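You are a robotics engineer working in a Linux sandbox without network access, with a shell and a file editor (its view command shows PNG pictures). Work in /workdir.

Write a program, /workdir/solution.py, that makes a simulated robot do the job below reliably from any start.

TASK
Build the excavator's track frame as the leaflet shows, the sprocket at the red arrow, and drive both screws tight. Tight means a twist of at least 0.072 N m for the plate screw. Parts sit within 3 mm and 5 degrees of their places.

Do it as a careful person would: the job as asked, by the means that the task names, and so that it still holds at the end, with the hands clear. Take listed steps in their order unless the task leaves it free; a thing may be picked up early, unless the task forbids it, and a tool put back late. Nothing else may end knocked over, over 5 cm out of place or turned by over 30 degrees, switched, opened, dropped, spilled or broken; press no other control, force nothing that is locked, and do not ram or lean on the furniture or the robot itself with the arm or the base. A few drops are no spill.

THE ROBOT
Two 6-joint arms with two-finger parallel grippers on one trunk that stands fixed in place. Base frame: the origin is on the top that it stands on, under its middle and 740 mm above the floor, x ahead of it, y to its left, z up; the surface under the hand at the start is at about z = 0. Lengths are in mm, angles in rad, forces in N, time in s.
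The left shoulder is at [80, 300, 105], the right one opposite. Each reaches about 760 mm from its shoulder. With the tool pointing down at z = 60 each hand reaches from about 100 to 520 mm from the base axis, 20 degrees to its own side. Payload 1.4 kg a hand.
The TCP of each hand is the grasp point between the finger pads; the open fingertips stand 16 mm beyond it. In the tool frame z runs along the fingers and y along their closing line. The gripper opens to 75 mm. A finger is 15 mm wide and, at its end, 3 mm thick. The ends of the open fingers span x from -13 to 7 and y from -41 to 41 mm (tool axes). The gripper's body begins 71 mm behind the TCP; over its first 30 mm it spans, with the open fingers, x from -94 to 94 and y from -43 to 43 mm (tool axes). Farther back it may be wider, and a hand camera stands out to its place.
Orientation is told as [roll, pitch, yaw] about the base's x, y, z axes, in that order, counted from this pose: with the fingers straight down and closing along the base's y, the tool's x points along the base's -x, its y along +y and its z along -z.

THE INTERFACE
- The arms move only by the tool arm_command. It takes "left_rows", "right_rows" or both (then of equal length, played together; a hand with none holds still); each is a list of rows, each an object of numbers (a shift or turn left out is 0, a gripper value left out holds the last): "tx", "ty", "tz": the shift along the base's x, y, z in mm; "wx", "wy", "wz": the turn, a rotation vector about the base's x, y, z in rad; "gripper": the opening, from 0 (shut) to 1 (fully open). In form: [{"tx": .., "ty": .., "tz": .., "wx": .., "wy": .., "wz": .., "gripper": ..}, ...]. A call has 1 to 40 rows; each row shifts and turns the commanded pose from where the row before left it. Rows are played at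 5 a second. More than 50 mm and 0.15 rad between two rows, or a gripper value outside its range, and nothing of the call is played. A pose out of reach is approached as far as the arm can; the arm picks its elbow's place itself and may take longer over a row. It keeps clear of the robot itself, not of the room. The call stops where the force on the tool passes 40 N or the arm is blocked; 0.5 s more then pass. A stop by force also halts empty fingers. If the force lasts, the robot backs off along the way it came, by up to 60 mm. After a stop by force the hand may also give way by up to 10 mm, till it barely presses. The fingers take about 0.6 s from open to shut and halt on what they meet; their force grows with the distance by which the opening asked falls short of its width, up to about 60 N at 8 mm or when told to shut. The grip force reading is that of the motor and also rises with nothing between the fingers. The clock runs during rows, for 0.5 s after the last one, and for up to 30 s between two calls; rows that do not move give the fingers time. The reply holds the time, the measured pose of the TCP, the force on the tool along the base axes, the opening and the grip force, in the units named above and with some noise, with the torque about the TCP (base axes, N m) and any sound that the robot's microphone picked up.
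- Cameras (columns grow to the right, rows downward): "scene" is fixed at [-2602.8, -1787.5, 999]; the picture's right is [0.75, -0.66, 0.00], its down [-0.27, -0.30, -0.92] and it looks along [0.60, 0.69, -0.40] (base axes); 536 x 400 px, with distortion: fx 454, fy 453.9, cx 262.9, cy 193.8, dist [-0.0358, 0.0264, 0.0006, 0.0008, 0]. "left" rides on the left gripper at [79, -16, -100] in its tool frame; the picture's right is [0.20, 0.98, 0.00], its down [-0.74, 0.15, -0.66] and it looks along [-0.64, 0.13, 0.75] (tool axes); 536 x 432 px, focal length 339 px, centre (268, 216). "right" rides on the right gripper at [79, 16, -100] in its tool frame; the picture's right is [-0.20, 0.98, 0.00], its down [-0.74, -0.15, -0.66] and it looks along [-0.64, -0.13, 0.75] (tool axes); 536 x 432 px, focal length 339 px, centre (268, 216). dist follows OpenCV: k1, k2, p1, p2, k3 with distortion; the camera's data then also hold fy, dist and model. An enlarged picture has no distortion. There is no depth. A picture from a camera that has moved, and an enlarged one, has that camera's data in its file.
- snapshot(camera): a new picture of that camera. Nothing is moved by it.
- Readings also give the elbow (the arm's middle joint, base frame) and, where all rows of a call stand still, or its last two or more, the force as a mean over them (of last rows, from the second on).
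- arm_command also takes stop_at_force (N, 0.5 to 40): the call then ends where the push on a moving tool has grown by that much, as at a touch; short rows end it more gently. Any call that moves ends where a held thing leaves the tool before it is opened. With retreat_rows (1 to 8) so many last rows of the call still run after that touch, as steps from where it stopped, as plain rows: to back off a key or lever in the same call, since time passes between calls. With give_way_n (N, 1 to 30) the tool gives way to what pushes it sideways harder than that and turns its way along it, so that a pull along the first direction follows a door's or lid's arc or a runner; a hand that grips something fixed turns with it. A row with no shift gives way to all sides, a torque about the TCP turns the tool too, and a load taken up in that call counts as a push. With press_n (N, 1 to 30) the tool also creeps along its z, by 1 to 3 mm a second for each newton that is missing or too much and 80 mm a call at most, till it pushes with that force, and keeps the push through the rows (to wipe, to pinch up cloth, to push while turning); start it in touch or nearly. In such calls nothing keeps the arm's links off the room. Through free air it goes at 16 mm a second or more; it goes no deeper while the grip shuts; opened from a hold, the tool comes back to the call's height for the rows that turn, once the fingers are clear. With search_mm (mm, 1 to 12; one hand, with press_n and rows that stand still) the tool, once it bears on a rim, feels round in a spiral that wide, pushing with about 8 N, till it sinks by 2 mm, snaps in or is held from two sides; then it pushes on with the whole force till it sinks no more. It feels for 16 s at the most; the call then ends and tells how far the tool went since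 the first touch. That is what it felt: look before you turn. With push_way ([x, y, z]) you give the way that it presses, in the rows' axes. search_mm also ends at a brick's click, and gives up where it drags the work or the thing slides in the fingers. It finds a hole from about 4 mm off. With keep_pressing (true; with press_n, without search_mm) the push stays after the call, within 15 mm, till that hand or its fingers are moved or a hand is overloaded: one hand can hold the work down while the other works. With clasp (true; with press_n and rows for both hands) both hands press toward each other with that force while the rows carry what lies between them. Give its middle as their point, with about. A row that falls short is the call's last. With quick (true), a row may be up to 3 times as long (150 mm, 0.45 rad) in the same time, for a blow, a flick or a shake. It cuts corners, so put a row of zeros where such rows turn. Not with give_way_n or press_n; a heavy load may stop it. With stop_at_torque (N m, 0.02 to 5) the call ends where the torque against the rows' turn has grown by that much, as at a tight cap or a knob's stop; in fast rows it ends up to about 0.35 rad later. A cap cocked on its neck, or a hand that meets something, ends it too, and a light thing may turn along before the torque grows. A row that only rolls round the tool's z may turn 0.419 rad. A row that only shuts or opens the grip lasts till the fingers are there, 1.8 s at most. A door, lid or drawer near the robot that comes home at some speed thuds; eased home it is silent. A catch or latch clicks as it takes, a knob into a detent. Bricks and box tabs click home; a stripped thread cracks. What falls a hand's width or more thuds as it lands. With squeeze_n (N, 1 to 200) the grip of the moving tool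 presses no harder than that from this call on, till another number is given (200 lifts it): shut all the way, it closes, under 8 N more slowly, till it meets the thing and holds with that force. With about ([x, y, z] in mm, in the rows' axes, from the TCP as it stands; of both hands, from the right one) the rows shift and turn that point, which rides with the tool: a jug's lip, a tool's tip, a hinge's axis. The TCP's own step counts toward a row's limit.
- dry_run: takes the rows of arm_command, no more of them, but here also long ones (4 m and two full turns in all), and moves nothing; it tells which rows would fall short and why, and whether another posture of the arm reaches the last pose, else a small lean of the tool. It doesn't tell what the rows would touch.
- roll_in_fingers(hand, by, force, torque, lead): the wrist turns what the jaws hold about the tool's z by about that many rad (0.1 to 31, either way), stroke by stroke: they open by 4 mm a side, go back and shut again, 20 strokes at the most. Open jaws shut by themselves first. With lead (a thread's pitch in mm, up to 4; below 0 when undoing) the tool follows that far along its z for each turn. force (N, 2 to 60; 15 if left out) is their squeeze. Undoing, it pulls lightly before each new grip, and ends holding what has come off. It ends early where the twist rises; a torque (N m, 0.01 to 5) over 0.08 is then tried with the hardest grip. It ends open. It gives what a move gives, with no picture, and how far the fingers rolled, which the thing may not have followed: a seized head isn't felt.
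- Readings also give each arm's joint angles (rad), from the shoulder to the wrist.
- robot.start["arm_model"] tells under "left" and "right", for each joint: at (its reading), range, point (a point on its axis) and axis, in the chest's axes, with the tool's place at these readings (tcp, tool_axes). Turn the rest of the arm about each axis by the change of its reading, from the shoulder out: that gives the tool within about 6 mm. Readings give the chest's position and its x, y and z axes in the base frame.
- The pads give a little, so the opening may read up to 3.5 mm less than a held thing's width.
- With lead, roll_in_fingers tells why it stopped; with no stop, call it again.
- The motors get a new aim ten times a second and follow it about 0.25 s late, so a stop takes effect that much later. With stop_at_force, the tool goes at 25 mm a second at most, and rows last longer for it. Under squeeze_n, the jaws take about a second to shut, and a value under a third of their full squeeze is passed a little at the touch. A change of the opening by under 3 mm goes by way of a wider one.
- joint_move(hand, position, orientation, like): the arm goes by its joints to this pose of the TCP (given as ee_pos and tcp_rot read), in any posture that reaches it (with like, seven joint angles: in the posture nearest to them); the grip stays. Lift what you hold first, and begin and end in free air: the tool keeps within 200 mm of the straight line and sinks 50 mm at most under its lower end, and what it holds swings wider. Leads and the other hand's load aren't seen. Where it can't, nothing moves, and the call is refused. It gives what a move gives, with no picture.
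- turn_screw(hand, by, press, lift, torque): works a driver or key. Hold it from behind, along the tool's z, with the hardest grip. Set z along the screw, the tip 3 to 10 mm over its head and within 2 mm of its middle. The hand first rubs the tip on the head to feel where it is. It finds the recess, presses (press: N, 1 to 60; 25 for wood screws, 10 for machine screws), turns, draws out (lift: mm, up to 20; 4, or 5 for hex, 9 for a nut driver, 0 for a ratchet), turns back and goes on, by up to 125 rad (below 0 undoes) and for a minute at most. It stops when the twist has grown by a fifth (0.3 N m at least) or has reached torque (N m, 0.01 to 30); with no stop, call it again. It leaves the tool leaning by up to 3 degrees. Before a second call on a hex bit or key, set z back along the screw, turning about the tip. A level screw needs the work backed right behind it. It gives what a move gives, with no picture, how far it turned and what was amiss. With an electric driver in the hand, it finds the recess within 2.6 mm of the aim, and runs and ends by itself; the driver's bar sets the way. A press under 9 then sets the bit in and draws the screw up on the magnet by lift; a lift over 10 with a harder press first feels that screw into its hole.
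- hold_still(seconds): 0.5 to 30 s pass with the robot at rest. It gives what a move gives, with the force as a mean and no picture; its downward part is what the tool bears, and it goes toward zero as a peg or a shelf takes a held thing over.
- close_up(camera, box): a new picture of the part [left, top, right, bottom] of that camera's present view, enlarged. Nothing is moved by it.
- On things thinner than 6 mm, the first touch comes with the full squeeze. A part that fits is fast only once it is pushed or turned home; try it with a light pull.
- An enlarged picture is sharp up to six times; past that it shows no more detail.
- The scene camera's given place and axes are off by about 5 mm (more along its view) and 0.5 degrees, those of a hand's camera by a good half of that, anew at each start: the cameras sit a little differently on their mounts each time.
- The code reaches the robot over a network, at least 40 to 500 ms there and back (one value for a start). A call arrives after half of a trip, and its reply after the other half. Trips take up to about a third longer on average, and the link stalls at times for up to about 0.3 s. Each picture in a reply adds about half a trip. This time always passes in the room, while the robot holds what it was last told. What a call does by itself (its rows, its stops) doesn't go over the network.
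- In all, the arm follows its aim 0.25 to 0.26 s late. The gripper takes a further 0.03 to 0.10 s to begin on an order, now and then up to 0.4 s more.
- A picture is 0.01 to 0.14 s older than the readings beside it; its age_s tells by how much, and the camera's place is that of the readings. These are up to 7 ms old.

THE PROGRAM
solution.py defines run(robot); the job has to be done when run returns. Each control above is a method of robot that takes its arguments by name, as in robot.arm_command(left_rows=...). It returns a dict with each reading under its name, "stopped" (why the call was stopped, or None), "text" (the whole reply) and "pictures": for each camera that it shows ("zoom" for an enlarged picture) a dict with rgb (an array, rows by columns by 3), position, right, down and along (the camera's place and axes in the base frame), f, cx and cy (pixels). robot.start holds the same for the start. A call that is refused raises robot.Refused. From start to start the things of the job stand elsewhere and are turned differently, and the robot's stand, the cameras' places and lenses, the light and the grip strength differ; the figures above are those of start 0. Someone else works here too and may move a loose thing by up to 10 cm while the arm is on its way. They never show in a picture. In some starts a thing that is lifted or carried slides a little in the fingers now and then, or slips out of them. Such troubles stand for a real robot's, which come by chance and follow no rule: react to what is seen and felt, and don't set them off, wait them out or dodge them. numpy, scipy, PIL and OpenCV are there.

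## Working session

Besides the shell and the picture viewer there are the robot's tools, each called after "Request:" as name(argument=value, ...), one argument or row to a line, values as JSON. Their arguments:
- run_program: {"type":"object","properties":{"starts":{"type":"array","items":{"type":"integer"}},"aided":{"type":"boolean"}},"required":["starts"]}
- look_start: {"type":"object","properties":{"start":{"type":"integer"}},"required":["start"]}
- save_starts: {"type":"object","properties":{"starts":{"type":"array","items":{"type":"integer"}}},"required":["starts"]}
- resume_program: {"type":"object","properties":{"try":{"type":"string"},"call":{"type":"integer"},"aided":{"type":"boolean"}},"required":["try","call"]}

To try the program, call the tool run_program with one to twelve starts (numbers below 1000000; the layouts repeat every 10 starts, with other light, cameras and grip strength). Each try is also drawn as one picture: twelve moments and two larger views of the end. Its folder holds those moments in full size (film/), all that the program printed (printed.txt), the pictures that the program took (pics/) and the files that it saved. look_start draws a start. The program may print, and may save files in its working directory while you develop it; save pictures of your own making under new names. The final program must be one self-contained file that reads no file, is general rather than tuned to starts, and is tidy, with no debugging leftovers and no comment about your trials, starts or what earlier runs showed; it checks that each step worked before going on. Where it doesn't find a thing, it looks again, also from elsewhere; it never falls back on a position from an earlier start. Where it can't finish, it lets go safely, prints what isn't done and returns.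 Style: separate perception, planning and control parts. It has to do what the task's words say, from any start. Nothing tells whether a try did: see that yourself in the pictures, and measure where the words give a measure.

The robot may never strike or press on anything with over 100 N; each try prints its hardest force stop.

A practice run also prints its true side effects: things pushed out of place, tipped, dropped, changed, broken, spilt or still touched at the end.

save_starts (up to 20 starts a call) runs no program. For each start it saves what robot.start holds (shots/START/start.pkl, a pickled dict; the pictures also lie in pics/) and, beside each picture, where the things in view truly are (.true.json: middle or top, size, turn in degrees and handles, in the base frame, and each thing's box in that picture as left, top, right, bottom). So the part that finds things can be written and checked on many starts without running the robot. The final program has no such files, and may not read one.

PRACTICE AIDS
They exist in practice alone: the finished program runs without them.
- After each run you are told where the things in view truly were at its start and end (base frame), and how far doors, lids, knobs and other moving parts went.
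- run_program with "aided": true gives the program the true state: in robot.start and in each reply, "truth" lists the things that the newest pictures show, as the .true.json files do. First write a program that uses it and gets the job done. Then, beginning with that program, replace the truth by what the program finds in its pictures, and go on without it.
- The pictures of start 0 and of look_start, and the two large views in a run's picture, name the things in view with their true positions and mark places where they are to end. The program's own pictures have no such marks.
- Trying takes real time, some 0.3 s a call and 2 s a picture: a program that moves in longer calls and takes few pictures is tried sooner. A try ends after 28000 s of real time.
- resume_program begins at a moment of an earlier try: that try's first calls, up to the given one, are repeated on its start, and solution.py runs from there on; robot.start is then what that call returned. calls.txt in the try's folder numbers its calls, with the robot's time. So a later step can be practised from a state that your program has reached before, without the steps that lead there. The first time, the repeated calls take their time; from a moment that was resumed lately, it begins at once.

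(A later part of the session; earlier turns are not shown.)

```bash
cd /workdir; cat src/a_geometry.py src/b_shapes.py src/c_arm.py; cat dev/dv.py dev/build.py
```

```text
"""Builds the excavator's track frame as its leaflet shows and drives both screws tight.

Parts of this file: geometry, the known shapes, the arm model, perception, planning, control, the job.
Lengths are in mm and angles in rad.  A pose is a 4 x 4 matrix.
"""
import itertools
import re
from contextlib import suppress
from dataclasses import dataclass, replace
from functools import cache, cached_property, partial

import cv2
import numpy as np
from scipy.spatial import ConvexHull
from scipy.spatial.transform import Rotation

# ======================================================================================================
# Geometry
# ======================================================================================================

UP = np.array([0.0, 0.0, 1.0])
FINGERS_DOWN = np.diag([-1.0, 1.0, -1.0])


def unit(v):
    return v / np.maximum(np.linalg.norm(v, axis=-1, keepdims=True), 1e-12)


def norm(v):
    return float(np.linalg.norm(v))


def wrap(angle):
    return (angle + np.pi) % (2 * np.pi) - np.pi


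def cross(a, b):
    return np.array([a[1] * b[2] - a[2] * b[1], a[2] * b[0] - a[0] * b[2], a[0] * b[1] - a[1] * b[0]])


def turn(vector):
    """The rotation matrix of a rotation vector."""
    x, y, z = vector
    angle = (x * x + y * y + z * z) ** 0.5
    if angle < 1e-12:
        return np.eye(3)
    k = np.array([[0, -z, y], [z, 0, -x], [-y, x, 0]]) / angle
    return np.eye(3) + np.sin(angle) * k + (1 - np.cos(angle)) * k @ k


def turn_of(matrix):
    """The rotation vector of a rotation matrix."""
    return Rotation.from_matrix(matrix[:3, :3]).as_rotvec()


def turn_between(a, b):
    """The least rotation that takes direction a to direction b."""
    axis = cross(a, b)
    return turn(unit(axis) * np.arctan2(norm(axis), np.dot(a, b)))


def pose(position=(0, 0, 0), rotation=None):
    result = np.eye(4)
    result[:3, 3] = position
    if rotation is not None:
        result[:3, :3] = rotation
    return result


def flat_pose(x, y, yaw=0.0, z=0.0):
    return pose((x, y, z), turn((0, 0, yaw)))


def inverse(p):
    return pose(-p[:3, :3].T @ p[:3, 3], p[:3, :3].T)


def apply(p, points):
    return np.asarray(points, float) @ p[:3, :3].T + p[:3, 3]


def shifted(p, shift):
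    return pose(p[:3, 3] + shift, p[:3, :3])


def turned_about(point, rotation):
    return pose(point - rotation @ point, rotation)


def nudged(p, step):
    """The pose shifted by step[:3] and turned about its own origin by step[3:]."""
    return pose(p[:3, 3] + step[:3], turn(step[3:]) @ p[:3, :3])


def difference(a, b):
    """The step that nudges pose b onto pose a."""
    return np.concatenate([a[:3, 3] - b[:3, 3], turn_of(a[:3, :3] @ b[:3, :3].T)])


def yaw_of(p):
    return float(np.arctan2(p[1, 0], p[0, 0]))


def lean_of(p):
    return float(np.arccos(np.clip(p[2, 2], -1, 1)))


def heading(angle):
    return np.array([np.cos(angle), np.sin(angle), 0.0])


def hand_rotation(yaw, tilt=0.0):
    """Fingers down and closing level, the camera facing along yaw, the tips swung forward by tilt."""
    return turn((0, 0, yaw)) @ turn((0, -tilt, 0)) @ FINGERS_DOWN


def hand_yaw(tool):
    return float(np.arctan2(-tool[0, 1], tool[1, 1]))


def levelled(p, z):
    return flat_pose(*p[:2, 3], yaw_of(p), z)


def upright(part, point, axis=UP):
    """The part's pose with its foot at the point, turned as little as possible to stand along the axis."""
    return pose(point, turn_between(part[:3, 2], axis) @ part[:3, :3])


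def at_distance(p, eye, distance):
    """The pose slid along the line of sight until it is that far from the eye."""
    return pose(eye + distance * unit(p[:3, 3] - eye), p[:3, :3])
from a_geometry import *
# ======================================================================================================
# The known shapes: the edges that a camera sees of each, and the solids with which it hides other things
# ======================================================================================================


def line_edge(a, b, count, inset=0.0):
    """Points along a straight edge, each with its tangent: rows of six numbers."""
    a, b = np.array(a, float), np.array(b, float)
    along = unit(b - a)
    steps = inset + (norm(b - a) - 2 * inset) * (np.arange(count) + 0.5) / count
    return np.hstack([a + steps[:, None] * along, np.tile(along, (count, 1))])


def circle_edge(x, y, z, radius, count):
    angle = 2 * np.pi * (np.arange(count) + 0.5) / count
    c, s, zero = np.cos(angle), np.sin(angle), np.zeros(count)
    return np.column_stack([x + radius * c, y + radius * s, z + zero, -s, c, zero])


@dataclass
class Cylinder:
    radius: float
    bottom: float
    top: float
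    x: float = 0.0
    y: float = 0.0

    @property
    def hull(self):
        return np.vstack([circle_edge(self.x, self.y, z, self.radius, 16)[:, :3] for z in (self.bottom, self.top)])

    def hides(self, points, eye, margin):
        rays = eye - points
        rise = np.where(np.abs(rays[:, 2]) < 1e-6, 1e-6, rays[:, 2])
        ends = (np.array([[self.bottom - margin], [self.top + margin]]) - points[:, 2]) / rise
        first, last = np.maximum(ends.min(0), 0), np.minimum(ends.max(0), 1)
        offset = points[:, :2] - (self.x, self.y)
        nearest = -(offset * rays[:, :2]).sum(1) / np.maximum((rays[:, :2] ** 2).sum(1), 1e-9)
        closest = offset + rays[:, :2] * np.clip(nearest, first, np.maximum(first, last))[:, None]
        return (first < last) & (np.linalg.norm(closest, axis=1) < self.radius + margin)


class Convex:
    def __init__(self, corners):
        self.corners = np.array(corners, float)
        self.planes = np.unique(ConvexHull(self.corners).equations.round(6), axis=0)

    @classmethod
    def box(cls, xs, ys, zs):
        return cls(list(itertools.product(xs, ys, zs)))

    def distance(self, points):
        """A lower bound of the distance from the solid; negative inside."""
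        return (points @ self.planes[:, :3].T + self.planes[:, 3]).max(-1)

    def hides(self, points, eye, margin):
        start = points @ self.planes[:, :3].T + self.planes[:, 3] - margin
        slope = (eye - points) @ self.planes[:, :3].T
        crossing = -start / np.where(np.abs(slope) < 1e-9, 1e-9, slope)
        first = np.where(slope < -1e-9, crossing, 0).max(1)
        last = np.where(slope > -1e-9, crossing, 1).min(1)
        return np.maximum(first, 0) < np.minimum(last, 1)


def unhidden(edges, eye, solids, margin):
    seen = np.ones(len(edges), bool)
    for solid in solids:
        seen &= ~solid.hides(edges[:, :3], eye, margin)
    return seen


def prism_edges(sides, bottom, top, eye, spacing, inset):
    """The silhouette of upright walls, each given by its two corners in counterclockwise order."""
    edges = []
    for a, b in sides:
        facing = np.dot(eye[:2] - a, (b[1] - a[1], a[0] - b[0])) > 0
        z = bottom if facing else top
        edges.append(line_edge((*a, z), (*b, z), int(norm(b - a) / spacing) + 1, inset))
    return edges


class Turned:
    """A part made on a lathe, standing on its z axis.

    steps are its stacked cylinders and marks further circles on its top; held with the fingertips at grip_level
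    it is grip_width wide.  Fallen over, it rests on the two rims (radius, z) of rests_on; let go with a lean
    of up to safe_lean, it rights itself.
    """
    turns = (0.0,)

    def __init__(self, name, steps, marks, grip_level, grip_width, rests_on=None):
        self.name, self.marks, self.rests_on = name, marks, rests_on
        self.grip_level, self.grip_width = grip_level, grip_width
        self.solids = [Cylinder(*step) for step in steps]
        self.radius = max(solid.radius for solid in self.solids)
        self.height = max(z for _, z in marks)
        self.safe_lean = 0.3 if self.solids[0].radius > 5 else 0.0

    @property
    def hull(self):
        return Cylinder(self.radius, 0, self.height).hull

    @property
    def lying(self):
        """Its pose when it has fallen over along x, or None for a part that doesn't stay so."""
        if self.rests_on is None:
            return None
        (low_radius, low), (high_radius, high) = self.rests_on
        rotation = turn((0, np.arctan2(high - low, high_radius - low_radius), 0))
        return pose(-(rotation @ (low_radius, 0, low))[2] * UP, rotation)

    def round_edges(self, eye, solids):
        edges = [circle_edge(0, 0, z, radius, 24) for radius, z in self.marks]
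        radii = [0] + [solid.radius for solid in solids] + [0]
        for below, solid, above in zip(radii, solids, radii[2:]):
            count = 36 if solid.radius < 20 else 56
            edges += [circle_edge(0, 0, z, solid.radius, count)
                      for z, neighbour in ((solid.bottom, below), (solid.top, above)) if neighbour < solid.radius]
            graze = np.arccos(min(1.0, solid.radius / max(norm(eye[:2]), 1e-6)))
            for side in (-graze, graze):
                foot = heading(np.arctan2(eye[1], eye[0]) + side) * solid.radius
                edges.append(line_edge(foot + solid.bottom * UP, foot + solid.top * UP,
                                       int(round(solid.top - solid.bottom)) // 2 + 1))
        return edges

    def edges(self, eye):
        edges = np.vstack(self.round_edges(eye, self.solids))
        return edges[unhidden(edges, eye, self.solids, -0.08)]


class Sprocket(Turned):
    turns = np.radians(np.arange(-12, 12, 2.4))
    tooth = np.array([(23.5, -3.4), (29, -1.1), (29, 1.1), (23.5, 3.4)])

    def __init__(self):
        super().__init__("drive sprocket", [(23, 5, 11), (12, 11, 19.5)], [(6.95, 20), (6.25, 19.3)], 14, 24)
        self.radius = 29.0
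        teeth = [self.tooth @ turn(UP * angle)[:2, :2] for angle in np.radians(np.arange(0, 360, 24))]
        self.sides = [side for tooth in teeth for side in zip(tooth, tooth[1:])]

    def edges(self, eye):
        edges = np.vstack(self.round_edges(eye, self.solids[1:]) + prism_edges(self.sides, 5, 10.8, eye, 2.5, 0.3))
        return edges[unhidden(edges, eye, self.solids, -0.08)]


BUSH = Turned("axle bush", [(9.5, 0, 3), (6, 3, 22.2)], [(4.75, 23), (4.2, 22.45)], 9, 12, [(9.5, 3), (6, 22.2)])
TRACK_ROLLER = Turned("track roller", [(12, 0.4, 2.9), (10.2, 2.9, 20), (12, 20, 22.5)], [(4, 23), (3.3, 22.3)],
                      10, 24, [(12, 0.4), (12, 22.5)])
CARRIER_ROLLER = Turned("carrier roller", [(8, 0.4, 8), (7, 8, 15), (8, 15, 22.5)], [(7.5, 23), (4, 23), (3.3, 22.3)],
                        10, 16, [(8, 0.4), (8, 22.5)])
IDLER = Turned("idler wheel", [(24, 0.4, 7), (26.5, 7, 13), (24, 13, 19.6)], [(6.95, 20), (6.25, 19.3)], 4, 53)
SPROCKET = Sprocket()
SCREW = Turned("plate screw", [(2.5, 0.5, 12), (4.6, 12, 14.8)], [(3.7, 15.7), (2.9, 15.7)], 9.5, 9,
               [(2.5, 0.5), (4.6, 12)])
PARTS = [BUSH, TRACK_ROLLER, CARRIER_ROLLER, IDLER, SPROCKET, SCREW]

OUTLINE = np.array([(-88, -28), (88, -28), (134, -13), (134, 9), (80, 28), (-80, 28), (-134, 9), (-134, -13)], float)
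ARROW = np.array([(-111, -2), (-83.5, -12), (-83.5, 8)])
AXLES = [(-122, -2), (122, -2)]
TRACK_PINS = [(-69, -21), (-23, -21), (23, -21), (69, -21)]
CARRIER_PINS = [(-70, 21), (70, 21)]
POSTS = [(-30, 10), (36, 10)]
REST_LEVEL, BLOCK_LEVEL, PLATE_WIDTH = 14.0, 12.0, 56.0
SCREW_LENGTH, SCREW_PITCH, SCREW_TRAVEL = 12.0, 0.8, 5.0
SHEET, FLANGE, POST_TOP, PIN_TOP, AXLE_TOP, PLATE_THICKNESS = 5.0, 3.0, 29.0, 33.2, 36.0, 4.0


def sheet_rim(spacing):
    """Points around the outline of frame and side plate."""
    corners = np.column_stack([OUTLINE, np.zeros(len(OUTLINE))])
    return np.vstack([line_edge(a, b, int(norm(b - a) / spacing) + 1)[:, :3] for a, b in zip(corners, np.roll(corners, -1, 0))])


def sheet_edges(eye, bottom, top, face):
    """The outline that frame and side plate share, and the red arrow on the face of both."""
    edges = prism_edges(zip(OUTLINE, np.roll(OUTLINE, -1, 0)), bottom, top, eye, 3.5, 5)
    return edges + [line_edge((*a, face), (*b, face), 10, 2.5) for a, b in zip(ARROW, np.roll(ARROW, -1, 0))]


def sheet_hull(top):
    return np.array([(*corner, z) for corner in OUTLINE for z in (0, top)])


class Frame:
    """The track frame, with the parts on it that hide some of its edges."""
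    name, radius = "track frame", 134.0
    pins = ([Cylinder(4.0, SHEET, 34.7, *at) for at in AXLES]
            + [Cylinder(2.95, SHEET, 31.95, *at) for at in TRACK_PINS + CARRIER_PINS]
            + [Cylinder(4.9, SHEET, 28.5, *at) for at in POSTS])

    def __init__(self, seats=()):
        self.parts = [Cylinder(seat.shape.radius, seat.level, seat.level + seat.shape.height, *seat.at) for seat in seats]
        self.solids = self.pins + self.parts
        self.hull = np.vstack([sheet_hull(SHEET)] + [solid.hull for solid in self.solids])

    def edges(self, eye):
        sheet = np.vstack(sheet_edges(eye, 0.7, 4.7, SHEET))
        tops = np.vstack([circle_edge(pin.x, pin.y, pin.top, pin.radius, 14) for pin in self.pins]
                         + [circle_edge(*at, 28.5, 2.2, 10) for at in POSTS])
        return np.vstack([sheet[unhidden(sheet, eye, self.solids, 1.0)], tops[unhidden(tops, eye, self.parts, 0.3)]])


class Plate:
    name, radius = "side plate", 134.0
    hull = sheet_hull(PLATE_THICKNESS)
    solids = [Convex(hull)]
    holes = [(at, 4.3) for at in AXLES] + [(at, 3.4) for at in TRACK_PINS + CARRIER_PINS] + [(at, 2.8) for at in POSTS]

    def edges(self, eye):
        rims = [circle_edge(*at, PLATE_THICKNESS, radius, 14) for at, radius in self.holes]
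        return np.vstack(sheet_edges(eye, 0, PLATE_THICKNESS, PLATE_THICKNESS) + rims)


class ArmFoot:
    """The sheet by which an arm is fixed to the table, with the arm's base on it."""
    radius = 100.0

    def edges(self, eye):
        sides = [line_edge((x, -90, 3), (x, 90, 3), 40) for x in (-35, 35)]
        ends = [line_edge((-25, y, 3), (25, y, 3), 14) for y in (-100, 100)]
        holes = [circle_edge(x, y, 3, 3.3, 8) for x in (-20, 20) for y in (-90, -50, 50, 90)]
        edges = np.vstack(sides + ends + holes)
        return edges[unhidden(edges, eye, [Cylinder(42, 0, 140)], 0)]


class Fingertips:
    """The outline of the ends of both fingers when they are fully open, in the tool's frame."""
    lines = [((5, 0, 15.8), (-5.5, 0, 16), 5), ((-6, 0, 15.3), (-15, 0, 6), 8), ((5, 0, 15.6), (5, 1, 15.6), 1),
             ((5, 1.3, 16.2), (5, 2.3, 16.2), 2), ((5, 3.1, 14.8), (5, 7.5, -9), 16)]

    def edges(self, eye):
        return np.vstack([line_edge(*(np.add(end, (0, FULL_OPENING / 2, 0)) * (1, side, 1) for end in (a, b)), count)
                          for side in (-1, 1) for a, b, count in self.lines])


FRAME, PLATE, ARM_FOOT, FINGERTIPS = Frame(), Plate(), ArmFoot(), Fingertips()
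FULL_OPENING = 75.0


@dataclass(eq=False)
class Seat:
    """Where on the frame a part belongs, and the levels of the pin's top and of the tightest place that it goes over."""
    shape: Turned
    at: tuple
    level: float
    pin_top: float
    entry: float

    @property
< truncated lines 383-453 >
...from -1 to 1."""
        return np.tanh(8 * self.torques)


class ArmModel:
    """An arm's kinematics, and what is known of the errors between its motor readings and where it really is.

    leeway is a function that asks the robot how much room it leaves the tool between two sets of joint readings;
    failed holds the joint readings of grasps that did not work out.
    """

    OFFSET, GIVE, SLACK = slice(0, 6), slice(6, 12), slice(12, 18)
    BASE_TURN, BASE_SHIFT, TOOL_SHIFT, CAMERA_TURN = slice(18, 21), slice(21, 24), slice(24, 27), slice(27, 30)
    ERROR_SPREAD = np.r_[np.radians([2, 1.5, 1.5, 2.5, 2.5, 2.5]), np.radians([0.01, 0.06, 0.08, 0.3, 0.6, 0.8]),
                         np.radians([0.01, 0.1, 0.1, 0.15, 0.15, 0.15]), np.radians([0.5, 1.5, 0.01]), 8, 8, 0.7,
                         [1.5] * 3, [0.006] * 3]
    USUAL_ERRORS = np.r_[np.zeros(6), np.radians([0, 0.06, 0.06, 0.45, 0.8, 0]), np.zeros(18)]

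    def __init__(self, start, side, leeway=None):
        self.leeway, self.failed = leeway, []
        model = start["arm_model"][side]
        chest = pose(start["chest position"], np.array(start["chest axes"]).T)
        self.rest = np.array(model["at"])[JOINTS]
        self.low, self.high = np.array(model["range"])[JOINTS].T
        self.points = apply(chest, model["point"])[JOINTS]
        self.axes = unit(np.array(model["axis"])[JOINTS] @ chest[:3, :3].T)
        self.rest_tool = chest @ pose(model["tcp"], Rotation.from_matrix(np.array(model["tool_axes"]).T).as_matrix())
        self.base = self.points[0] * [1, 1, 0]
        self.sense = np.sign(self.axes[0, 2])
        self.given_mount = inverse(read_tool(start, side)) @ read_camera(start["pictures"][side])
        self.mount = self.given_mount
        self.errors = self.USUAL_ERRORS
        self.certainty = np.diag(1 / self.ERROR_SPREAD ** 2)

    def forward(self, q):
        """The tool's pose as it is read at these joint readings, and the joints' points and axes."""
        rotation, shift = np.eye(3), np.zeros(3)
        points, axes = np.empty((6, 3)), np.empty((6, 3))
        for i in range(6):
            points[i], axes[i] = rotation @ self.points[i] + shift, rotation @ self.axes[i]
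            rotation = rotation @ turn(self.axes[i] * (q[i] - self.rest[i]))
            shift = points[i] - rotation @ self.points[i]
        return pose(shift, rotation) @ self.rest_tool, points, axes

    def posture(self, q):
        tool, points, axes = self.forward(q)
        masses = np.array([(points[1] + points[2]) / 2, (points[2] + points[3]) / 2, points[4],
                           apply(tool, (-30, 0, -110))])
        weights = np.array([13.7, 9.8, 7.8, 8.8]) / 1000
        carried = np.array([1, 2, 4, 5]) >= np.arange(6)[:, None]
        arms = masses - points[:, None]
        moments = arms[..., 0] * axes[:, None, 1] - arms[..., 1] * axes[:, None, 0]
        return Posture(points, axes, (moments * carried) @ weights)

    def base_error(self):
        return shifted(turned_about(self.points[0], turn(self.errors[self.BASE_TURN])), self.errors[self.BASE_SHIFT])

    def joint_errors(self, posture):
        return self.errors[self.OFFSET] + self.errors[self.GIVE] * posture.torques + self.errors[self.SLACK] * posture.leans

    def bend(self, posture):
        motion = self.base_error()
        for point, axis, angle in zip(posture.points, posture.axes, self.joint_errors(posture)):
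            motion = motion @ turned_about(point, turn(axis * angle))
        return motion

    def real(self, posture, reading):
        """Where the tool is when it is read so."""
        return self.bend(posture) @ reading @ pose(self.errors[self.TOOL_SHIFT])

    def reading(self, posture, tool):
        """How the tool is read when it is there."""
        return inverse(self.bend(posture)) @ tool @ pose(-self.errors[self.TOOL_SHIFT])

    def real_at(self, q):
        return self.real(self.posture(q), self.forward(q)[0])

    @property
    def camera_on_tool(self):
        return turned_about(FINGERTIP, turn(self.errors[self.CAMERA_TURN])) @ self.mount

    def sensitivity(self, posture, tool, point):
        """How each error shifts and turns a thing that the camera sees at this point."""
        def about(centres, axes):
            return np.hstack([np.cross(axes, point - centres), axes])

        joints = about(posture.points, posture.axes)
        return np.vstack([joints, joints * posture.torques[:, None], joints * posture.leans[:, None],
                          about(self.points[0], np.eye(3)), np.eye(3, 6), tool[:3, :3].T @ np.eye(3, 6),
                          about(apply(tool, FINGERTIP), tool[:3, :3].T)]).T

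    def azimuth(self, point):
        return float(np.arctan2(point[1] - self.base[1], point[0] - self.base[0]))

    def radius(self, point):
        return norm(np.asarray(point)[:2] - self.base[:2])

    def solve(self, tool, near=None, margin=0.03):
        """The joint readings that really put the tool there, or None where it is out of reach."""
        tool = inverse(self.base_error()) @ tool @ pose(-self.errors[self.TOOL_SHIFT])
        if near is None:
            azimuth = self.azimuth(apply(tool, (-43, 0, -166)))
            roll = wrap(azimuth - hand_yaw(tool))
            near = np.array([self.sense * azimuth, 0.4, 1.6, 1.0, np.pi / 2, self.sense * roll])
        q = np.array(near, float)
        weights = np.array([1, 1, 1, 200, 200, 200])
        for _ in range(20):
            now, points, axes = self.forward(q)
            miss = difference(tool, now) * weights
            if norm(miss) < 0.05:
                q = q - self.joint_errors(self.posture(q))
                return q if np.all((q > self.low + margin) & (q < self.high - margin)) else None
            jacobian = np.vstack([np.cross(axes, now[:3, 3] - points).T, 200 * axes.T])
            step = np.linalg.solve(jacobian.T @ jacobian + np.eye(6), jacobian.T @ miss)
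            q = np.clip(q + step * min(1, 0.6 / np.abs(step).max()), self.low - 0.3, self.high + 0.3)
        return None
import sys; sys.path[:0]=['/workdir/src','/workdir/dev']
import built
from built import *
import pickle,time
np.set_printoptions(suppress=True,precision=2,linewidth=200)
LOG=[]; TRACE=[]
_view_of=Hand.view_of
def _vo(self,picture):
    v=_view_of(self,picture); LOG.append(dict(tag=sys._getframe(2).f_code.co_name,side=self.side,rgb=cv2.imencode('.png',v.rgb)[1],f=v.f,centre=v.centre,read_tool=v.reading,q=self.q.copy(),opening=v.opening,errors=self.arm.errors.copy(),mount=self.arm.mount,truth=getattr(self.robot,'truth',None),t=getattr(self,'time',0),load=self.load and (self.load.shape.name,self.load.pose.copy()))); print(f'[{len(LOG)-1}]',end=''); return v
Hand.view_of=_vo
_take=Hand.take
def take(self,reply):
    extra=[l for l in reply['text'].split('\n') if not l.startswith(('left_','right_','chest','time')) and 'joints allow' not in l and 'of its own' not in l and l!='taken']
    if extra or reply['stopped']: print('  !',self.side,reply['time'],reply['stopped'],extra)
    self.time=reply['time']; self.F=np.array(reply[self.side+'_contact_force']); self.G=reply[self.side+'_grasp_force']
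    return _take(self,reply)
Hand.take=take
class Spy:
    def __init__(s,robot): s._r=robot; s.start=robot.start; s.Refused=robot.Refused; s.truth=robot.start.get('truth'); s.n=0
    def __getattr__(s,k):
        f=getattr(s._r,k)
        def g(**kw):
            o=f(**kw); s.n+=1
            if o.get('truth'): s.truth=o['truth']
            return o
        return g
_play=Hand.play
def play(self,steps,opening=None,**o):
    a=self.tool
    try: return _play(self,steps,opening,**o)
    finally: TRACE.append(dict(by=sys._getframe(1).f_code.co_name,side=self.side,t=self.time,n=getattr(self.robot,'n',0),pic=len(LOG),cmd=np.sum(steps,0),did=difference(self.tool,a),tip=apply(self.tool,FINGERTIP),pt=apply(self.tool,self.point),F=self.F,G=self.G,tw=self.twist,op=self.opening,q=self.q,tool=self.tool))
Hand.play=play
def save(robot,**k): pickle.dump(dict(start=robot.start,pics=LOG,trace=TRACE,**k),open('log.pkl','wb'))
def true(robot,name,near=None):
    ts=[t for t in robot.truth if t['name']==name]
    if near is not None: ts.sort(key=lambda t:norm(np.array(t['centre'][:2])-near[:2]))
    return ts[0] if ts else None
def tpose(t): return flat_pose(t['centre'][0],t['centre'][1],np.radians(t['yaw']),t['foot_top_z'][0])
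def rgb_of(p): return p['rgb'] if p['rgb'].ndim==3 else cv2.imdecode(p['rgb'],1)
def view_of(d,k,arm=None):
    p=d['pics'][k]
    if arm is None:
        arm=ArmModel(d['start'],p['side']); arm.mount=p['mount']; arm.errors=p['errors']
    cam=p['read_tool']@arm.given_mount
    return View(dict(rgb=rgb_of(p),f=p['f'],cx=p['centre'][0]+.5,cy=p['centre'][1]+.5,position=cam[:3,3],right=cam[:3,0],down=cam[:3,1],along=cam[:3,2]),arm,p['q'],p['opening'])
def tipped(start,side):
    arm=ArmModel(start,side); arm.mount=camera_mount(View(start['pictures'][side],arm,read_joints(start,side),75)); return arm
def loadrun(r):
    import glob
    return pickle.load(open(glob.glob(f'/workdir/runs/{r}*/log.pkl')[0],'rb'))
def overlay(v,things,k=1,others=()):
    im=cv2.resize(v.rgb,None,fx=k,fy=k,interpolation=cv2.INTER_CUBIC)
    for (s,p),c in zip(things,itertools.cycle([(0,255,0),(255,0,255),(0,255,255),(255,60,0)])):
        for u in v.outline(s,p,others)[1]: cv2.circle(im,tuple(np.round((u+0.5)*k-0.5).astype(int)),0 if k<2 else 1,c,-1)
    return im
def true_columns(layout,skip=()):
    C=[(0,0,52,70),(0,0,25,900),(60,300,45,130),(60,-300,45,130)]
    for t in layout:
        if 'size' not in t or t['name'] in ('plate rest','track frame') or any(t is s for s in skip): continue
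        T=tpose(t); a,b,h=t['size']; top=t['foot_top_z'][1]
        if a<60: C.append((*t['centre'][:2],a/2*(1.3 if 'electric' in t['name'] else 1),top)); continue
        for x in np.arange(-a/2+8,a/2,16):
            for y in np.arange(-b/2+8,b/2,16):
                p=apply(T,(x,y,0)); C.append((p[0],p[1],10,min(top,(y+b/2+8)*1.4) if 'leaflet' in t['name'] else top))
    return np.array(C,float)
LAY=pickle.load(open('/workdir/dev/layouts.pkl','rb'))
SH={s.name:s for s in PARTS}
NAMED={**SH,'PLATE':PLATE,'FRAME':FRAME,**{f'seat{i}':s for i,s in enumerate(SEATS)}}
class _P(pickle.Pickler):
    def persistent_id(s,o):
        if isinstance(o,Spy): return 'robot'
        for k,v in NAMED.items():
            if o is v: return k
    def reducer_override(s,o):
        if isinstance(o,View): return _mkview,(o.__dict__.setdefault('_jpg',None) is None and o.__dict__.update(_jpg=cv2.imencode('.jpg',o.rgb,[1,93])[1]) or o._jpg,{k:v for k,v in o.__dict__.items() if k not in ('rgb','lab','edge_field','_jpg')})
        return NotImplemented
def _mkview(png,d):
    v=View.__new__(View); v.__dict__.update(d); v.rgb=cv2.imdecode(png,1); return v
def checkpoint(robot,J,name):
    with open(f'ck_{name}.pkl','wb') as f: _P(f).dump(J)
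def restore(robot,path):
    class U(pickle.Unpickler):
        def persistent_load(s,k): return robot if k=='robot' else NAMED[k]
    return U(open('/workdir/runs/'+path,'rb')).load()

# ---- tracing
def fmt(p): return f"{np.round(p[:3,3],1)} lean {np.degrees(lean_of(p)):.1f} yaw {np.degrees(yaw_of(p)):.1f}"
def wrapf(name,show):
    f=getattr(built,name)
    def g(*a,**k):
        r=f(*a,**k); m=show(r,*a,**k)
        if m: print('   ',name,m)
        return r
    setattr(built,name,g)
def wrapm(cls,name,show,before=None):
    f=getattr(cls,name)
    def g(self,*a,**k):
        if before: print(before(self,*a,**k))
        r=f(self,*a,**k); m=show and show(r,self,*a,**k)
        if m: print('   ',name,m)
        return r
    g.__name__=name; setattr(cls,name,g)
def trace():
    sf=lambda r,shape: f"{shape.name} {fmt(r.pose)} share {r.share:.2f} n {r.count}"
    wrapf('fit_lying',lambda r,v,shape,*a,**k: sys._getframe(2).f_code.co_name!='fit_part' and sf(r,shape))
    wrapf('fit_held',lambda r,v,shape,g,*a,**k: f"{shape.name} moved {np.round(v.tool[:3,:3].T@(r.pose-g)[:3,3],1)} lean {np.degrees(lean_of(r.pose)):.1f} share {r.share:.2f} n {r.count}")
    wrapf('fit_on_pin',lambda r,v,shape,seat,*a,**k: f"{shape.name} off {np.round((r.pose-seat)[:3,3],1)} lean {np.degrees(lean_of(r.pose)):.1f} share {r.share:.2f} n {r.count}")
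    wrapf('identify',lambda r,v,c,px,reach: f"{r.shape.name} {fmt(r.pose)}" if r else f"none at {v.on_level(px,10).round()}")
    wrapf('learn',lambda r,arm,s,u: f"{np.round(r,1)} {[fmt(t.pose) for t in u]} base {arm.errors[21:24].round(1)}")
    wrapf('plan_stroke',lambda r,*a: f"{r[0]-r[1]:.2f}")
    wrapf('plan_plate_hold',lambda r,*a: 'none' if r is None else f"{r[:3,3].round()} {np.degrees(np.pi-lean_of(r)):.0f}")
    route=lambda r,*a: 'none' if not r else f"{r[0].side} {r[1].middle.round()} lies {r[1].lies} pick q {r[2].pick.postures[1].round(2)} gap {r[2].pick.gap:.0f} op {r[2].pick.opening:.0f} merit {r[2].pick.merit:.0f}+{r[2].put.merit:.0f} tilt {np.pi-lean_of(r[2].pick.tool):.2f} put q {r[2].put.postures[1].round(2)} gap {r[2].put.gap:.0f} at {r[2].put.tool[:3,3].round()}"
    wrapm(Handler,'direct_route',route); wrapm(Handler,'relay_route',route)
    wrapm(Hand,'lower',lambda r,h,tool,*a,**k: f"left {r:.1f} miss {h.miss(tool).round(1)} F {h.push}")
    wrapm(Hand,'grip',lambda r,h,*a: sys._getframe(2).f_code.co_name!='drive_screw' and f"opening {h.opening}")
    wrapm(Hand,'twirl',lambda r,h,*a,**k: k and f"stop {r} twist {h.twist} opening {h.opening}")
    wrapm(Hand,"would_pass",lambda r,h,way: not r and f"no {len(way)} {np.round(way[-1],2).tolist()}")
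    wrapm(Scout,'prepare',None,lambda s,h: f'  prepare {h.side}')
    wrapm(Scout,'find_again',lambda r,s,h,sheet: fmt(sheet.pose))
class Enough(Exception): pass
def develop(robot,resume=None,step=0,stop=None,strokes=None):
    robot=Spy(robot); t0=time.time(); trace()
    J=restore(robot,f'{resume}/ck_{step}.pkl') if resume else Builder(robot)
    steps=list(J.steps())[:stop]; persist=Builder.persist; k=[step]
    def p(self,name,f):
        checkpoint(robot,self,k[0]); print(f"== {k[0]} {name} call {robot.n} sim {max(getattr(h,'time',0) for h in self.hands)} real {time.time()-t0:.0f}"); k[0]+=1
        cnt[0]=0; sys.stdout.flush()
        try: return persist(self,name,f)
        except Enough: self.hand.rise(); return True
    cnt=[0]; tw=Hand.twirl
    def twirl(self,*a,**kw):
        r=tw(self,*a,**kw); cnt[0]+=not kw
        if strokes and cnt[0]>=strokes: raise Enough()
        return r
    Hand.twirl=twirl
    Builder.persist=p; Builder.steps=lambda self: steps[step:]
    try: undone=J.build()
    finally: save(robot)
    print('UNDONE',undone,'sim',max(h.time for h in J.hands),'real',round(time.time()-t0))
import glob,re,sys
out=[]
for f in sorted(glob.glob('/workdir/src/[a-z]_*.py')):
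    s=re.sub(r'^from [a-z]_\w+ import \*\n','',open(f).read(),flags=re.M)
    out.append(s.strip('\n')+'\n')
open('/workdir/dev/built.py','w').write('\n\n'.join(out))
if len(sys.argv)>1: open('/workdir/solution.py','w').write('\n\n'.join(out))
```

```bash
cd /workdir; sed -n 245,290p src/b_shapes.py; sed -n 1,35p src/c_arm.py; cat src/f_plan.py
```

```text
    at: tuple
    level: float
    pin_top: float
    entry: float

    @property
    def pose(self):
        return flat_pose(*self.at, z=self.level)


@dataclass(eq=False)
class Thing:
    shape: object
    pose: np.ndarray

    @property
    def hull(self):
        return apply(self.pose, self.shape.hull)

    @property
    def middle(self):
        return self.hull.mean(0)

    @property
    def lies(self):
        """Whether it has fallen over."""
        return lean_of(self.pose) > 0.7


# In the leaflet's order; the first axle is the one at the red arrow.
SEATS = ([Seat(BUSH, at, SHEET, AXLE_TOP, AXLE_TOP) for at in AXLES]
         + [Seat(shape, at, SHEET + FLANGE, AXLE_TOP, SHEET + BUSH.height) for shape, at in zip((SPROCKET, IDLER), AXLES)]
         + [Seat(TRACK_ROLLER, at, SHEET, PIN_TOP, PIN_TOP) for at in TRACK_PINS]
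         + [Seat(CARRIER_ROLLER, at, SHEET, PIN_TOP, PIN_TOP) for at in CARRIER_PINS])


@cache
def gripper_solids(opening):
    """Both fingers, each in two pieces, and the gripper's body, in the tool's frame."""
    sections = [(16.5, -5.5, 5, 3), (6, -15, 6, 4.7), (-10, -22, 6, 8), (-58, -44, 6, 34)]
    fingers = [Convex([(x, side * (opening / 2 + y), z) for z, back, front, thick in piece
                       for x in (back, front) for y in (0, thick)])
               for side in (-1, 1) for piece in (sections[:3], sections[2:])]
    return fingers + [Convex.box((-75, 6), (-90, 90), (-100, -56))]
from a_geometry import *
# ======================================================================================================
# The arm model
# ======================================================================================================

JOINTS = [0, 1, 3, 4, 5, 6]
FINGERTIP = np.array([0.0, 0.0, 16.0])


def read_tool(reply, side):
    angles = reply[side + "_tcp_rot"]
    return pose(reply[side + "_ee_pos"], Rotation.from_euler("xyz", angles).as_matrix() @ FINGERS_DOWN)


def read_joints(reply, side):
    return np.array(reply[side + "_joint angles"])[JOINTS]


def read_camera(picture):
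    axes = np.array([picture["right"], picture["down"], picture["along"]]).T
    return pose(picture["position"], Rotation.from_matrix(axes).as_matrix())


@dataclass
class Posture:
    """A point on and the direction of each joint's axis, and the torque that the arm's weight puts on it."""
    points: np.ndarray
    axes: np.ndarray
    torques: np.ndarray

    @property
    def leans(self):
        """To which side of its slack each joint is pressed, from -1 to 1."""
        return np.tanh(8 * self.torques)

from e_scene import *
# ======================================================================================================
# Planning: room for the arm, its ways, its grasps and the places to look from
# ======================================================================================================

TRAVEL_LEVEL = 75.0
ROOMY = 25.0
LEEWAYS = (1.0, 6.0, 12.0)
TILTS = (0, 0.15, -0.15, 0.3, -0.3, 0.45, -0.45, 0.6, -0.6, 0.75)
TILTS_AT_FALLEN = (0.7, 0.6, 0.8)
PLATE_OPENING, SCREW_OPENING = 72.0, 17.0
FOLDED = np.array([0.0, -0.3, 1.5, 1.48, np.pi / 2, 0.0])
TUCKED = np.array([0.0, -0.36, 2.19, 1.31, np.pi / 2, 0.0])
PARKED = FOLDED + (-0.8, 0, 0, 0, 0, 0)
NEAR_OVERLOOKS = [np.array([azimuth, -0.3, 1.5, 1.48, 0.965, 1.9]) for azimuth in (-1.6, -1.05, -0.5, 0.05, 0.55, 1.0)]
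FAR_OVERLOOKS = ([np.array([azimuth, -0.3, 1.5, 1.1, 0.965, 1.9]) for azimuth in (0.3, -0.3, -0.9)]
                 + [np.array([azimuth, -0.3, 1.5, 1.48, 2.18, -1.9]) for azimuth in (-0.9, -0.3, 0.3)])
MAST = [(0, 0, 50, 105)] + [(0.35 * (130 - top), 0, 26, top) for top in range(160, 640, 60)]
FINGER_BALLS = np.array([(-3.5, 1.7, 14, 2), (3, 1.7, 14, 2), (-12, 2.3, 6, 2.5), (-4, 2.3, 6, 2.5), (3, 2.3, 6, 2.5),
                         (-17, 4, -8, 4), (-7, 4, -8, 4), (2, 4, -8, 4), (-20, 8, -24, 9), (-3, 8, -24, 9),
                         (-26, 13, -44, 14), (-7, 13, -44, 14)])
BODY_BALLS = np.array([(x, y, -79, 23) for x in (-52, -16) for y in (-62, -21, 21, 62)]
                      + [(-66, 0, -92, 28), (-43, 0, -118, 44), (-43, 0, -165, 40), (25, 0, -115, 24),
                         (76, -14, -108, 26), (76, 14, -108, 26)], float)
LINK_BALLS = [(1, 0.6, 32), (2, 0, 40), (2, 0.25, 32), (2, 0.5, 32), (2, 0.75, 32), (3, 0, 40), (4, 0, 38)]


def arm_balls(arm, q, opening, load=()):
    """Balls (x, y, z, radius) that fill the fingers, the load (given in the tool's frame), the hand and the arm."""
    reading, points, _ = arm.forward(q + arm.errors[arm.OFFSET])
    base = arm.base_error()
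    fingers = [(FINGER_BALLS + (0, opening / 2, 0, 0)) * (1, side, 1, 1) for side in (-1, 1)]
    hand = np.vstack(fingers + [np.reshape(load, (-1, 4)), BODY_BALLS])
    links = [(*apply(base, points[i] + part * (points[i + 1] - points[i])), radius) for i, part, radius in LINK_BALLS]
    return np.vstack([np.column_stack([apply(base @ reading, hand[:, :3]), hand[:, 3]]), links])


def load_balls(shape, held):
    """Balls that fill what the hand holds, in the tool's frame."""
    if shape is PLATE:
        rim = sheet_rim(25) + 2 * UP
        return np.column_stack([apply(held, rim), np.full(len(rim), 3.0)])
    return [(*apply(held, UP * shape.height / 2), min(np.hypot(shape.radius, shape.height / 2), 20))]


def robot_hulls(postures):
    """Convex sets of points that cover the mast and, for each (arm, q), that arm up to its wrist."""
    cube = Convex.box(*[(-40, 40)] * 3).corners
    hulls = [Cylinder(58, 0, 110).hull] + [Cylinder(34, top - 65, top, x, y).hull for x, y, _, top in MAST[1:6]]
    for arm, q in postures:
        joints = arm.forward(q)[1]
        hulls += [Convex.box((-44, 44), (-110, 110), (0, 8)).corners + arm.base, Cylinder(48, 0, 140).hull + arm.base,
                  np.vstack([cube + joints[1], cube + joints[2]])]
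    return hulls


def gap_to(balls, columns):
    """The least gap between the balls and upright columns (x, y, radius, top), up to 80 mm."""
    low, high = balls[:, :2].min(0) - 200, balls[:, :2].max(0) + 200
    columns = columns[np.all((columns[:, :2] > low) & (columns[:, :2] < high), axis=1)]
    across = np.hypot(balls[:, :1] - columns[:, 0], balls[:, 1:2] - columns[:, 1]) - columns[:, 2]
    above = balls[:, 2:3] - columns[:, 3]
    gaps = np.where((across > 0) & (above > 0), np.hypot(across, above), np.maximum(across, above)) - balls[:, 3:]
    return float(gaps.min(initial=80))


def clearance(balls, columns):
    """The least gap between the balls and the columns or, behind the fingers, the table."""
    large = balls[balls[:, 3] > 20]
    return float((large[:, 2] - large[:, 3]).min(initial=gap_to(balls, columns)))


def body_columns(arm):
    """The mast and the place of the other arm."""
    return np.array(MAST + [(arm.base[0], -arm.base[1], 110, 400)])


def leeway(arm, postures):
    """How far (mm) the tool may stray before the robot stops it for its own body's sake; it is asked where that is near."""
    for q in postures:
        balls = arm_balls(arm, q, 0)
        if arm.radius(balls[0]) < 270 or gap_to(balls, body_columns(arm)) < 45:
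            return arm.leeway(postures[0], postures[-1])
    return LEEWAYS[-1]


def keeps_clear(arm, postures):
    return leeway(arm, postures) >= LEEWAYS[1]


def plan_ways(arm, start, goal, opening, columns, load=()):
    """Lists of joint readings that lead to the goal clear of the columns: the plain and roomy ones first."""
    def gap(a, b):
        least = np.inf
        for part in np.linspace(0, 1, int(np.abs(b - a).max() / 0.06) + 3)[1:-1]:
            balls = arm_balls(arm, a + part * (b - a), opening, load)
            least = min(least, clearance(balls, columns), (balls[:, 2] - balls[:, 3]).min() - 15)
        return least

    def drawn(q, posture, part):
        return q + part * (posture - q) * (0, 1, 1, 1, 1, 0)

    ways = [[], [drawn((start + goal) / 2, FOLDED, 0.4)]]
    ways += [[drawn(start, posture, part), drawn(goal, posture, part)]
             for posture, part in ((FOLDED, 0.25), (FOLDED, 0.5), (FOLDED, 1), (TUCKED, 0.5), (TUCKED, 1))]
    ways += [[drawn(q, posture, part) for q in (start, np.r_[azimuth, goal[1:5], roll], goal)]
             for posture, part in ((FOLDED, 0.4), (FOLDED, 1), (TUCKED, 1))
             for azimuth, roll in ((start[0], goal[5]), (goal[0], start[5]), (start[0], 0), (goal[0], 0))]
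    ways += [[drawn(start, first, 1), drawn(q, first, 1), drawn(q, second, 1), drawn(goal, second, 1)]
             for first, second, q in ((FOLDED, TUCKED, np.r_[1.0, goal[1:]]), (TUCKED, FOLDED, np.r_[1.0, start[1:]]))]
    at_ends = min([clearance(arm_balls(arm, q, opening, load), columns) for q in (start, goal)] + [ROOMY])
    cramped = []
    for way in ways:
        least = min(gap(a, b) for a, b in zip([start] + way, way + [goal]))
        if least > at_ends - 0.3 * abs(at_ends):
            yield way + [goal]
        elif least > min(at_ends, 4) - 4:
            cramped.append((least, way + [goal]))
    yield from (way for _, way in sorted(cramped, key=lambda item: -item[0]))


@dataclass
class Grasp:
    """A pose and opening of the tool at a thing, the joint readings above and at it, its gap to others, and its merit."""
    tool: np.ndarray
    opening: float
    postures: list
    gap: float
    merit: float


def tips_at(point, rotation):
    return pose(np.asarray(point) - rotation @ FINGERTIP, rotation)


def raised_to(tool, level):
    """The tool's pose straight above, with the fingertips at that level."""
    return shifted(tool, (level - apply(tool, FINGERTIP)[2]) * UP)


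def above(arm, tool):
    """The joint readings straight above that pose, at the travel level or as near to it as the arm reaches."""
    postures = (arm.solve(raised_to(tool, TRAVEL_LEVEL - less)) for less in range(0, 35, 4))
    return next((q for q in postures if q is not None), None)


def judge_grasp(arm, tool, opening, columns, lift=TRAVEL_LEVEL):
    """The grasp with its merit, or None where the arm can't come straight down to it from the lift level."""
    low = arm.solve(tool)
    high = None if low is None else arm.solve(raised_to(tool, lift), low)
    if high is None:
        return None
    gap = min(clearance(arm_balls(arm, low + part * (high - low), opening), columns) for part in (0, 0.3, 1))
    slack = min(np.minimum(q - arm.low, arm.high - q).min() for q in (low, high))
    merit = (2 * min(gap, 6) + 0.5 * min(gap, 15) - 14 * (np.pi - lean_of(tool)) - 1.2 * abs(low[5])
             + 10 * min(slack, 0.15) - 12 * sum(np.abs(low - q).max() < 0.3 for q in arm.failed))
    return Grasp(tool, opening, [high, low], gap, merit) if gap > -3 else None


def best_grasp(arm, grasps):
    """The best of these grasps once the leeway that the robot leaves them is counted in, or None."""
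    best = None
    for grasp in sorted(filter(None, grasps), key=lambda grasp: -grasp.merit):
        if best and best.merit >= grasp.merit:
            break
        if room := leeway(arm, grasp.postures):
            grasp.merit -= np.interp(room, LEEWAYS, (35, 7, 0))
            best = grasp if best is None or grasp.merit > best.merit else best
    return best


def plan_grasp(arm, point, tilt, opening, columns, aside=0.0):
    """The best grasp at that tilt with the fingertips at that point, or so far aside along their closing line."""
    tools = [tips_at(point, hand_rotation(arm.azimuth(point) + side, tilt)) @ pose((0, aside, 0))
             for side in np.radians(np.arange(-120, 121, 15))]
    return best_grasp(arm, [judge_grasp(arm, tool, opening + 2 * abs(aside), columns) for tool in tools])


def pick_opening(shape):
    return shape.grip_width + 14


def release_opening(shape):
    return shape.grip_width + 8


def upright_tilt(held):
    """The tilt of the hand at which a part that it holds so stands upright."""
    return float(np.arctan2(-held[0, 2], -held[2, 2]))


def grip_pose(thing, rotation):
    """Where the tool, turned so, takes hold of a standing or a fallen part."""
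    shape = thing.shape
    if not thing.lies:
        return tips_at(apply(thing.pose, UP * shape.grip_level), rotation)
    centre = apply(thing.pose, UP * (13.4 if shape is SCREW else shape.height / 2))
    tool = pose(centre - rotation @ (-2.0 * rotation[2, 0], 0, 13), rotation)
    return shifted(tool, max(0.0, 0.8 - apply(tool, [(5, 0, 16), (-5.5, 0, 16), (-15, 0, 6)])[:, 2].min()) * UP)


def top_heading(part):
    """The direction in which the top of a fallen part points."""
    return float(np.arctan2(part[1, 2], part[0, 2]))


def plan_pick(arm, thing, tilt, columns):
    """The best grasp that picks a part up, or None.

    At a fallen part a positive tilt swings the fingertips toward its foot.  Close by the robot's body the hand
    may stand off to one side, so that the closing fingers draw the part toward it.
    """
    opening, point = pick_opening(thing.shape), apply(thing.pose, UP * thing.shape.grip_level)
    if thing.lies:
        rotations = hand_rotation(top_heading(thing.pose), -tilt), hand_rotation(top_heading(thing.pose) + np.pi, tilt)
        return best_grasp(arm, [judge_grasp(arm, grip_pose(thing, rotation), opening, columns) for rotation in rotations])
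    grasps = [plan_grasp(arm, point, tilt, opening, columns)]
    if min(arm.radius(point), arm.radius(point * (1, -1, 1)), norm(point)) < 150 and opening < FULL_OPENING - 22:
        for grasp in filter(None, [plan_grasp(arm, point, tilt, opening, columns, aside) for aside in (-11, 11)]):
            grasps.append(replace(grasp, merit=grasp.merit - 9))
    return max(filter(None, grasps), key=lambda grasp: grasp.merit, default=None)


def plan_put(arm, load, foot, columns, lean=0.0):
    """The best grasp that sets the load with its foot at that point, upright to within lean, or None."""
    tilt = upright_tilt(load.pose)
    tilt -= np.clip(tilt, -lean, lean)
    if abs(tilt) > 0.85:
        return None
    return plan_grasp(arm, foot + load.shape.grip_level * UP, tilt, release_opening(load.shape), columns)


@dataclass
class Transfer:
    """How an arm takes a part from one place to another."""
    pick: Grasp
    put: Grasp

    @property
    def merit(self):
        return self.pick.merit + self.put.merit


def plan_transfer(arm, thing, foot, columns_there, columns_here, lean=0.0):
    """How the arm picks the part up and sets it with its foot at that point, upright to within lean; or None."""
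    best = None
    for tilt in TILTS_AT_FALLEN if thing.lies else TILTS:
        if best and best.merit > 42 - 28 * abs(tilt):
            break
        pick = plan_pick(arm, thing, tilt, columns_there)
        put = pick and plan_put(arm, Thing(thing.shape, inverse(pick.tool) @ thing.pose), foot, columns_here, lean)
        if put and (best is None or pick.merit + put.merit > best.merit):
            best = Transfer(pick, put)
    return best


def plan_turning(arm, thing, spot, columns):
    """How the arm lays a fallen part at that spot with its top toward the arm, as it is best taken up; or None."""
    for tilt in (0, 0.3, -0.3, 0.6, -0.6):
        if pick := plan_pick(arm, thing, tilt, columns):
            swing = turn(UP * (arm.azimuth(spot) + np.pi - top_heading(thing.pose)))
            tools = [shifted(turned_about(thing.middle, turn(UP * side) @ swing) @ pick.tool, (spot - thing.middle) * (1, 1, 0))
                     for side in (0, -0.6, 0.6, -1.2, 1.2)]
            if put := best_grasp(arm, [judge_grasp(arm, tool, release_opening(thing.shape), columns) for tool in tools]):
                return Transfer(pick, put)
    return None


def plan_plate_hold(arm, plate, seat, columns):
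    """The tool's pose on the side plate in which the arm can both lift it and lay it on its seat, or None."""
    options = []
    for along, end, tilt in itertools.product((0, -46, 46), (0, np.pi), (0, 0.15, -0.15, 0.3, -0.3)):
        hold = tips_at((along, 0, max(-2, 1 - plate[2, 3]) + 5 * abs(tilt)), hand_rotation(end, tilt))
        pair = [judge_grasp(arm, place @ hold, PLATE_OPENING, columns, place[2, 3] + 30) for place in (plate, seat)]
        if all(pair):
            options.append((sum(grasp.merit for grasp in pair) - 0.4 * abs(along), hold, pair))
    options.sort(key=lambda option: -option[0])
    return next((hold for _, hold, pair in options if all(keeps_clear(arm, grasp.postures) for grasp in pair)), None)


def plan_stroke(arm, point, columns):
    """The first and the last yaw of the longest clockwise turn of the upright hand about this point, up to 3.3 rad."""
    def free(yaw):
        grasp = judge_grasp(arm, tips_at(point, hand_rotation(yaw)), SCREW_OPENING, columns, point[2] + 18)
        return bool(grasp) and grasp.gap > -1 and keeps_clear(arm, grasp.postures)

    yaws = arm.azimuth(point) + 0.15 * np.arange(13, -14, -1)
    longest = max((list(run) for is_free, run in itertools.groupby(yaws, free) if is_free), key=len, default=[0.0])
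    spare = max(0, len(longest) - 22) // 2
    return longest[spare], longest[-1 - spare]


def aimed_at(arm, point, rotation, distance, rise=0.3):
    """The tool's pose that has the point at that distance, in the part of the picture that the fingers leave free."""
    camera = pose(rotation=rotation) @ arm.mount
    return pose(point - camera[:3, 3] - distance * unit(camera[:3, 2] - rise * camera[:3, 1]), rotation)


def plan_views(arm, points, columns, margin, distances=(170, 230, 320), lowest=TRAVEL_LEVEL):
    """Joint readings from which the camera looks at one of the points with room to spare, from many sides."""
    views = []
    turns = itertools.product(np.radians([0, -35, 35, -70, 70, -105, 105]), (0, 0.25, 0.5, -0.3), (0, -0.45, 0.45))
    for index, ((yaw, tilt, roll), distance) in enumerate(itertools.product(turns, distances)):
        point = points[index % len(points)]
        rotation = hand_rotation(arm.azimuth(point) + yaw, tilt) @ turn((roll, 0, 0))
        tool = aimed_at(arm, point, rotation, distance)
        q = arm.solve(tool, margin=0.06) if apply(tool, FINGERTIP)[2] > lowest else None
        if q is not None and clearance(arm_balls(arm, q, 0), columns) > margin:
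            eye = apply(tool, arm.mount[:3, 3])
            line = np.linspace(point, eye, 12)[3:]
            if clearance(np.column_stack([line, np.full(len(line), 20)]), columns) > -10:
                views.append((q, point))
    return views


def most_telling(arm, views, work, count):
    """The few of these (q, point) views of one thing that best pin the tool down in the working postures."""
    size = len(arm.errors)

    def lesson(q, point):
        tool = arm.real_at(q)
        distance = norm(apply(tool, arm.mount[:3, 3]) - point)
        rows = np.hstack([arm.sensitivity(arm.posture(q), tool, point), -np.eye(6)[:, [0, 1, 5]]])
        rows /= np.r_[[0.003 * distance] * 3, [0.005] * 3][:, None]
        return rows.T @ rows

    def concern(q):
        tool = arm.real_at(q)
        rows = arm.sensitivity(arm.posture(q), tool, tool[:3, 3])[2:5] * np.array([[1], [150], [150]])
        return np.pad(rows.T @ rows, (0, 3))

    lessons, concerns = [lesson(*view) for view in views], sum(concern(q) for q in work)
    certainty, chosen = np.pad(arm.certainty, (0, 3)) + 1e-6 * np.eye(size + 3), []
    left = set(range(len(views)))
    while left and len(chosen) < count:
        best = min(left, key=lambda i: np.trace(np.linalg.solve(certainty + lessons[i], concerns)))
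        left.remove(best)
        if keeps_clear(arm, [views[best][0]]):
            certainty = certainty + lessons[best]
            chosen.append(views[best])
    return sorted(chosen, key=lambda view: view[0][5])


def working_postures(arm):
    """A spread of the postures in which the arm picks things up."""
    tools = [tips_at(arm.base + radius * heading(azimuth) + 10 * UP, hand_rotation(azimuth + yaw, tilt))
             for azimuth in arm.sense * np.array([-0.6, 0.3, 1.2])
             for radius, tilt in ((170, 0), (300, 0), (420, 0), (500, 0.35)) for yaw in (-1, 0, 1)]
    return [q for q in map(arm.solve, tools) if q is not None]
```

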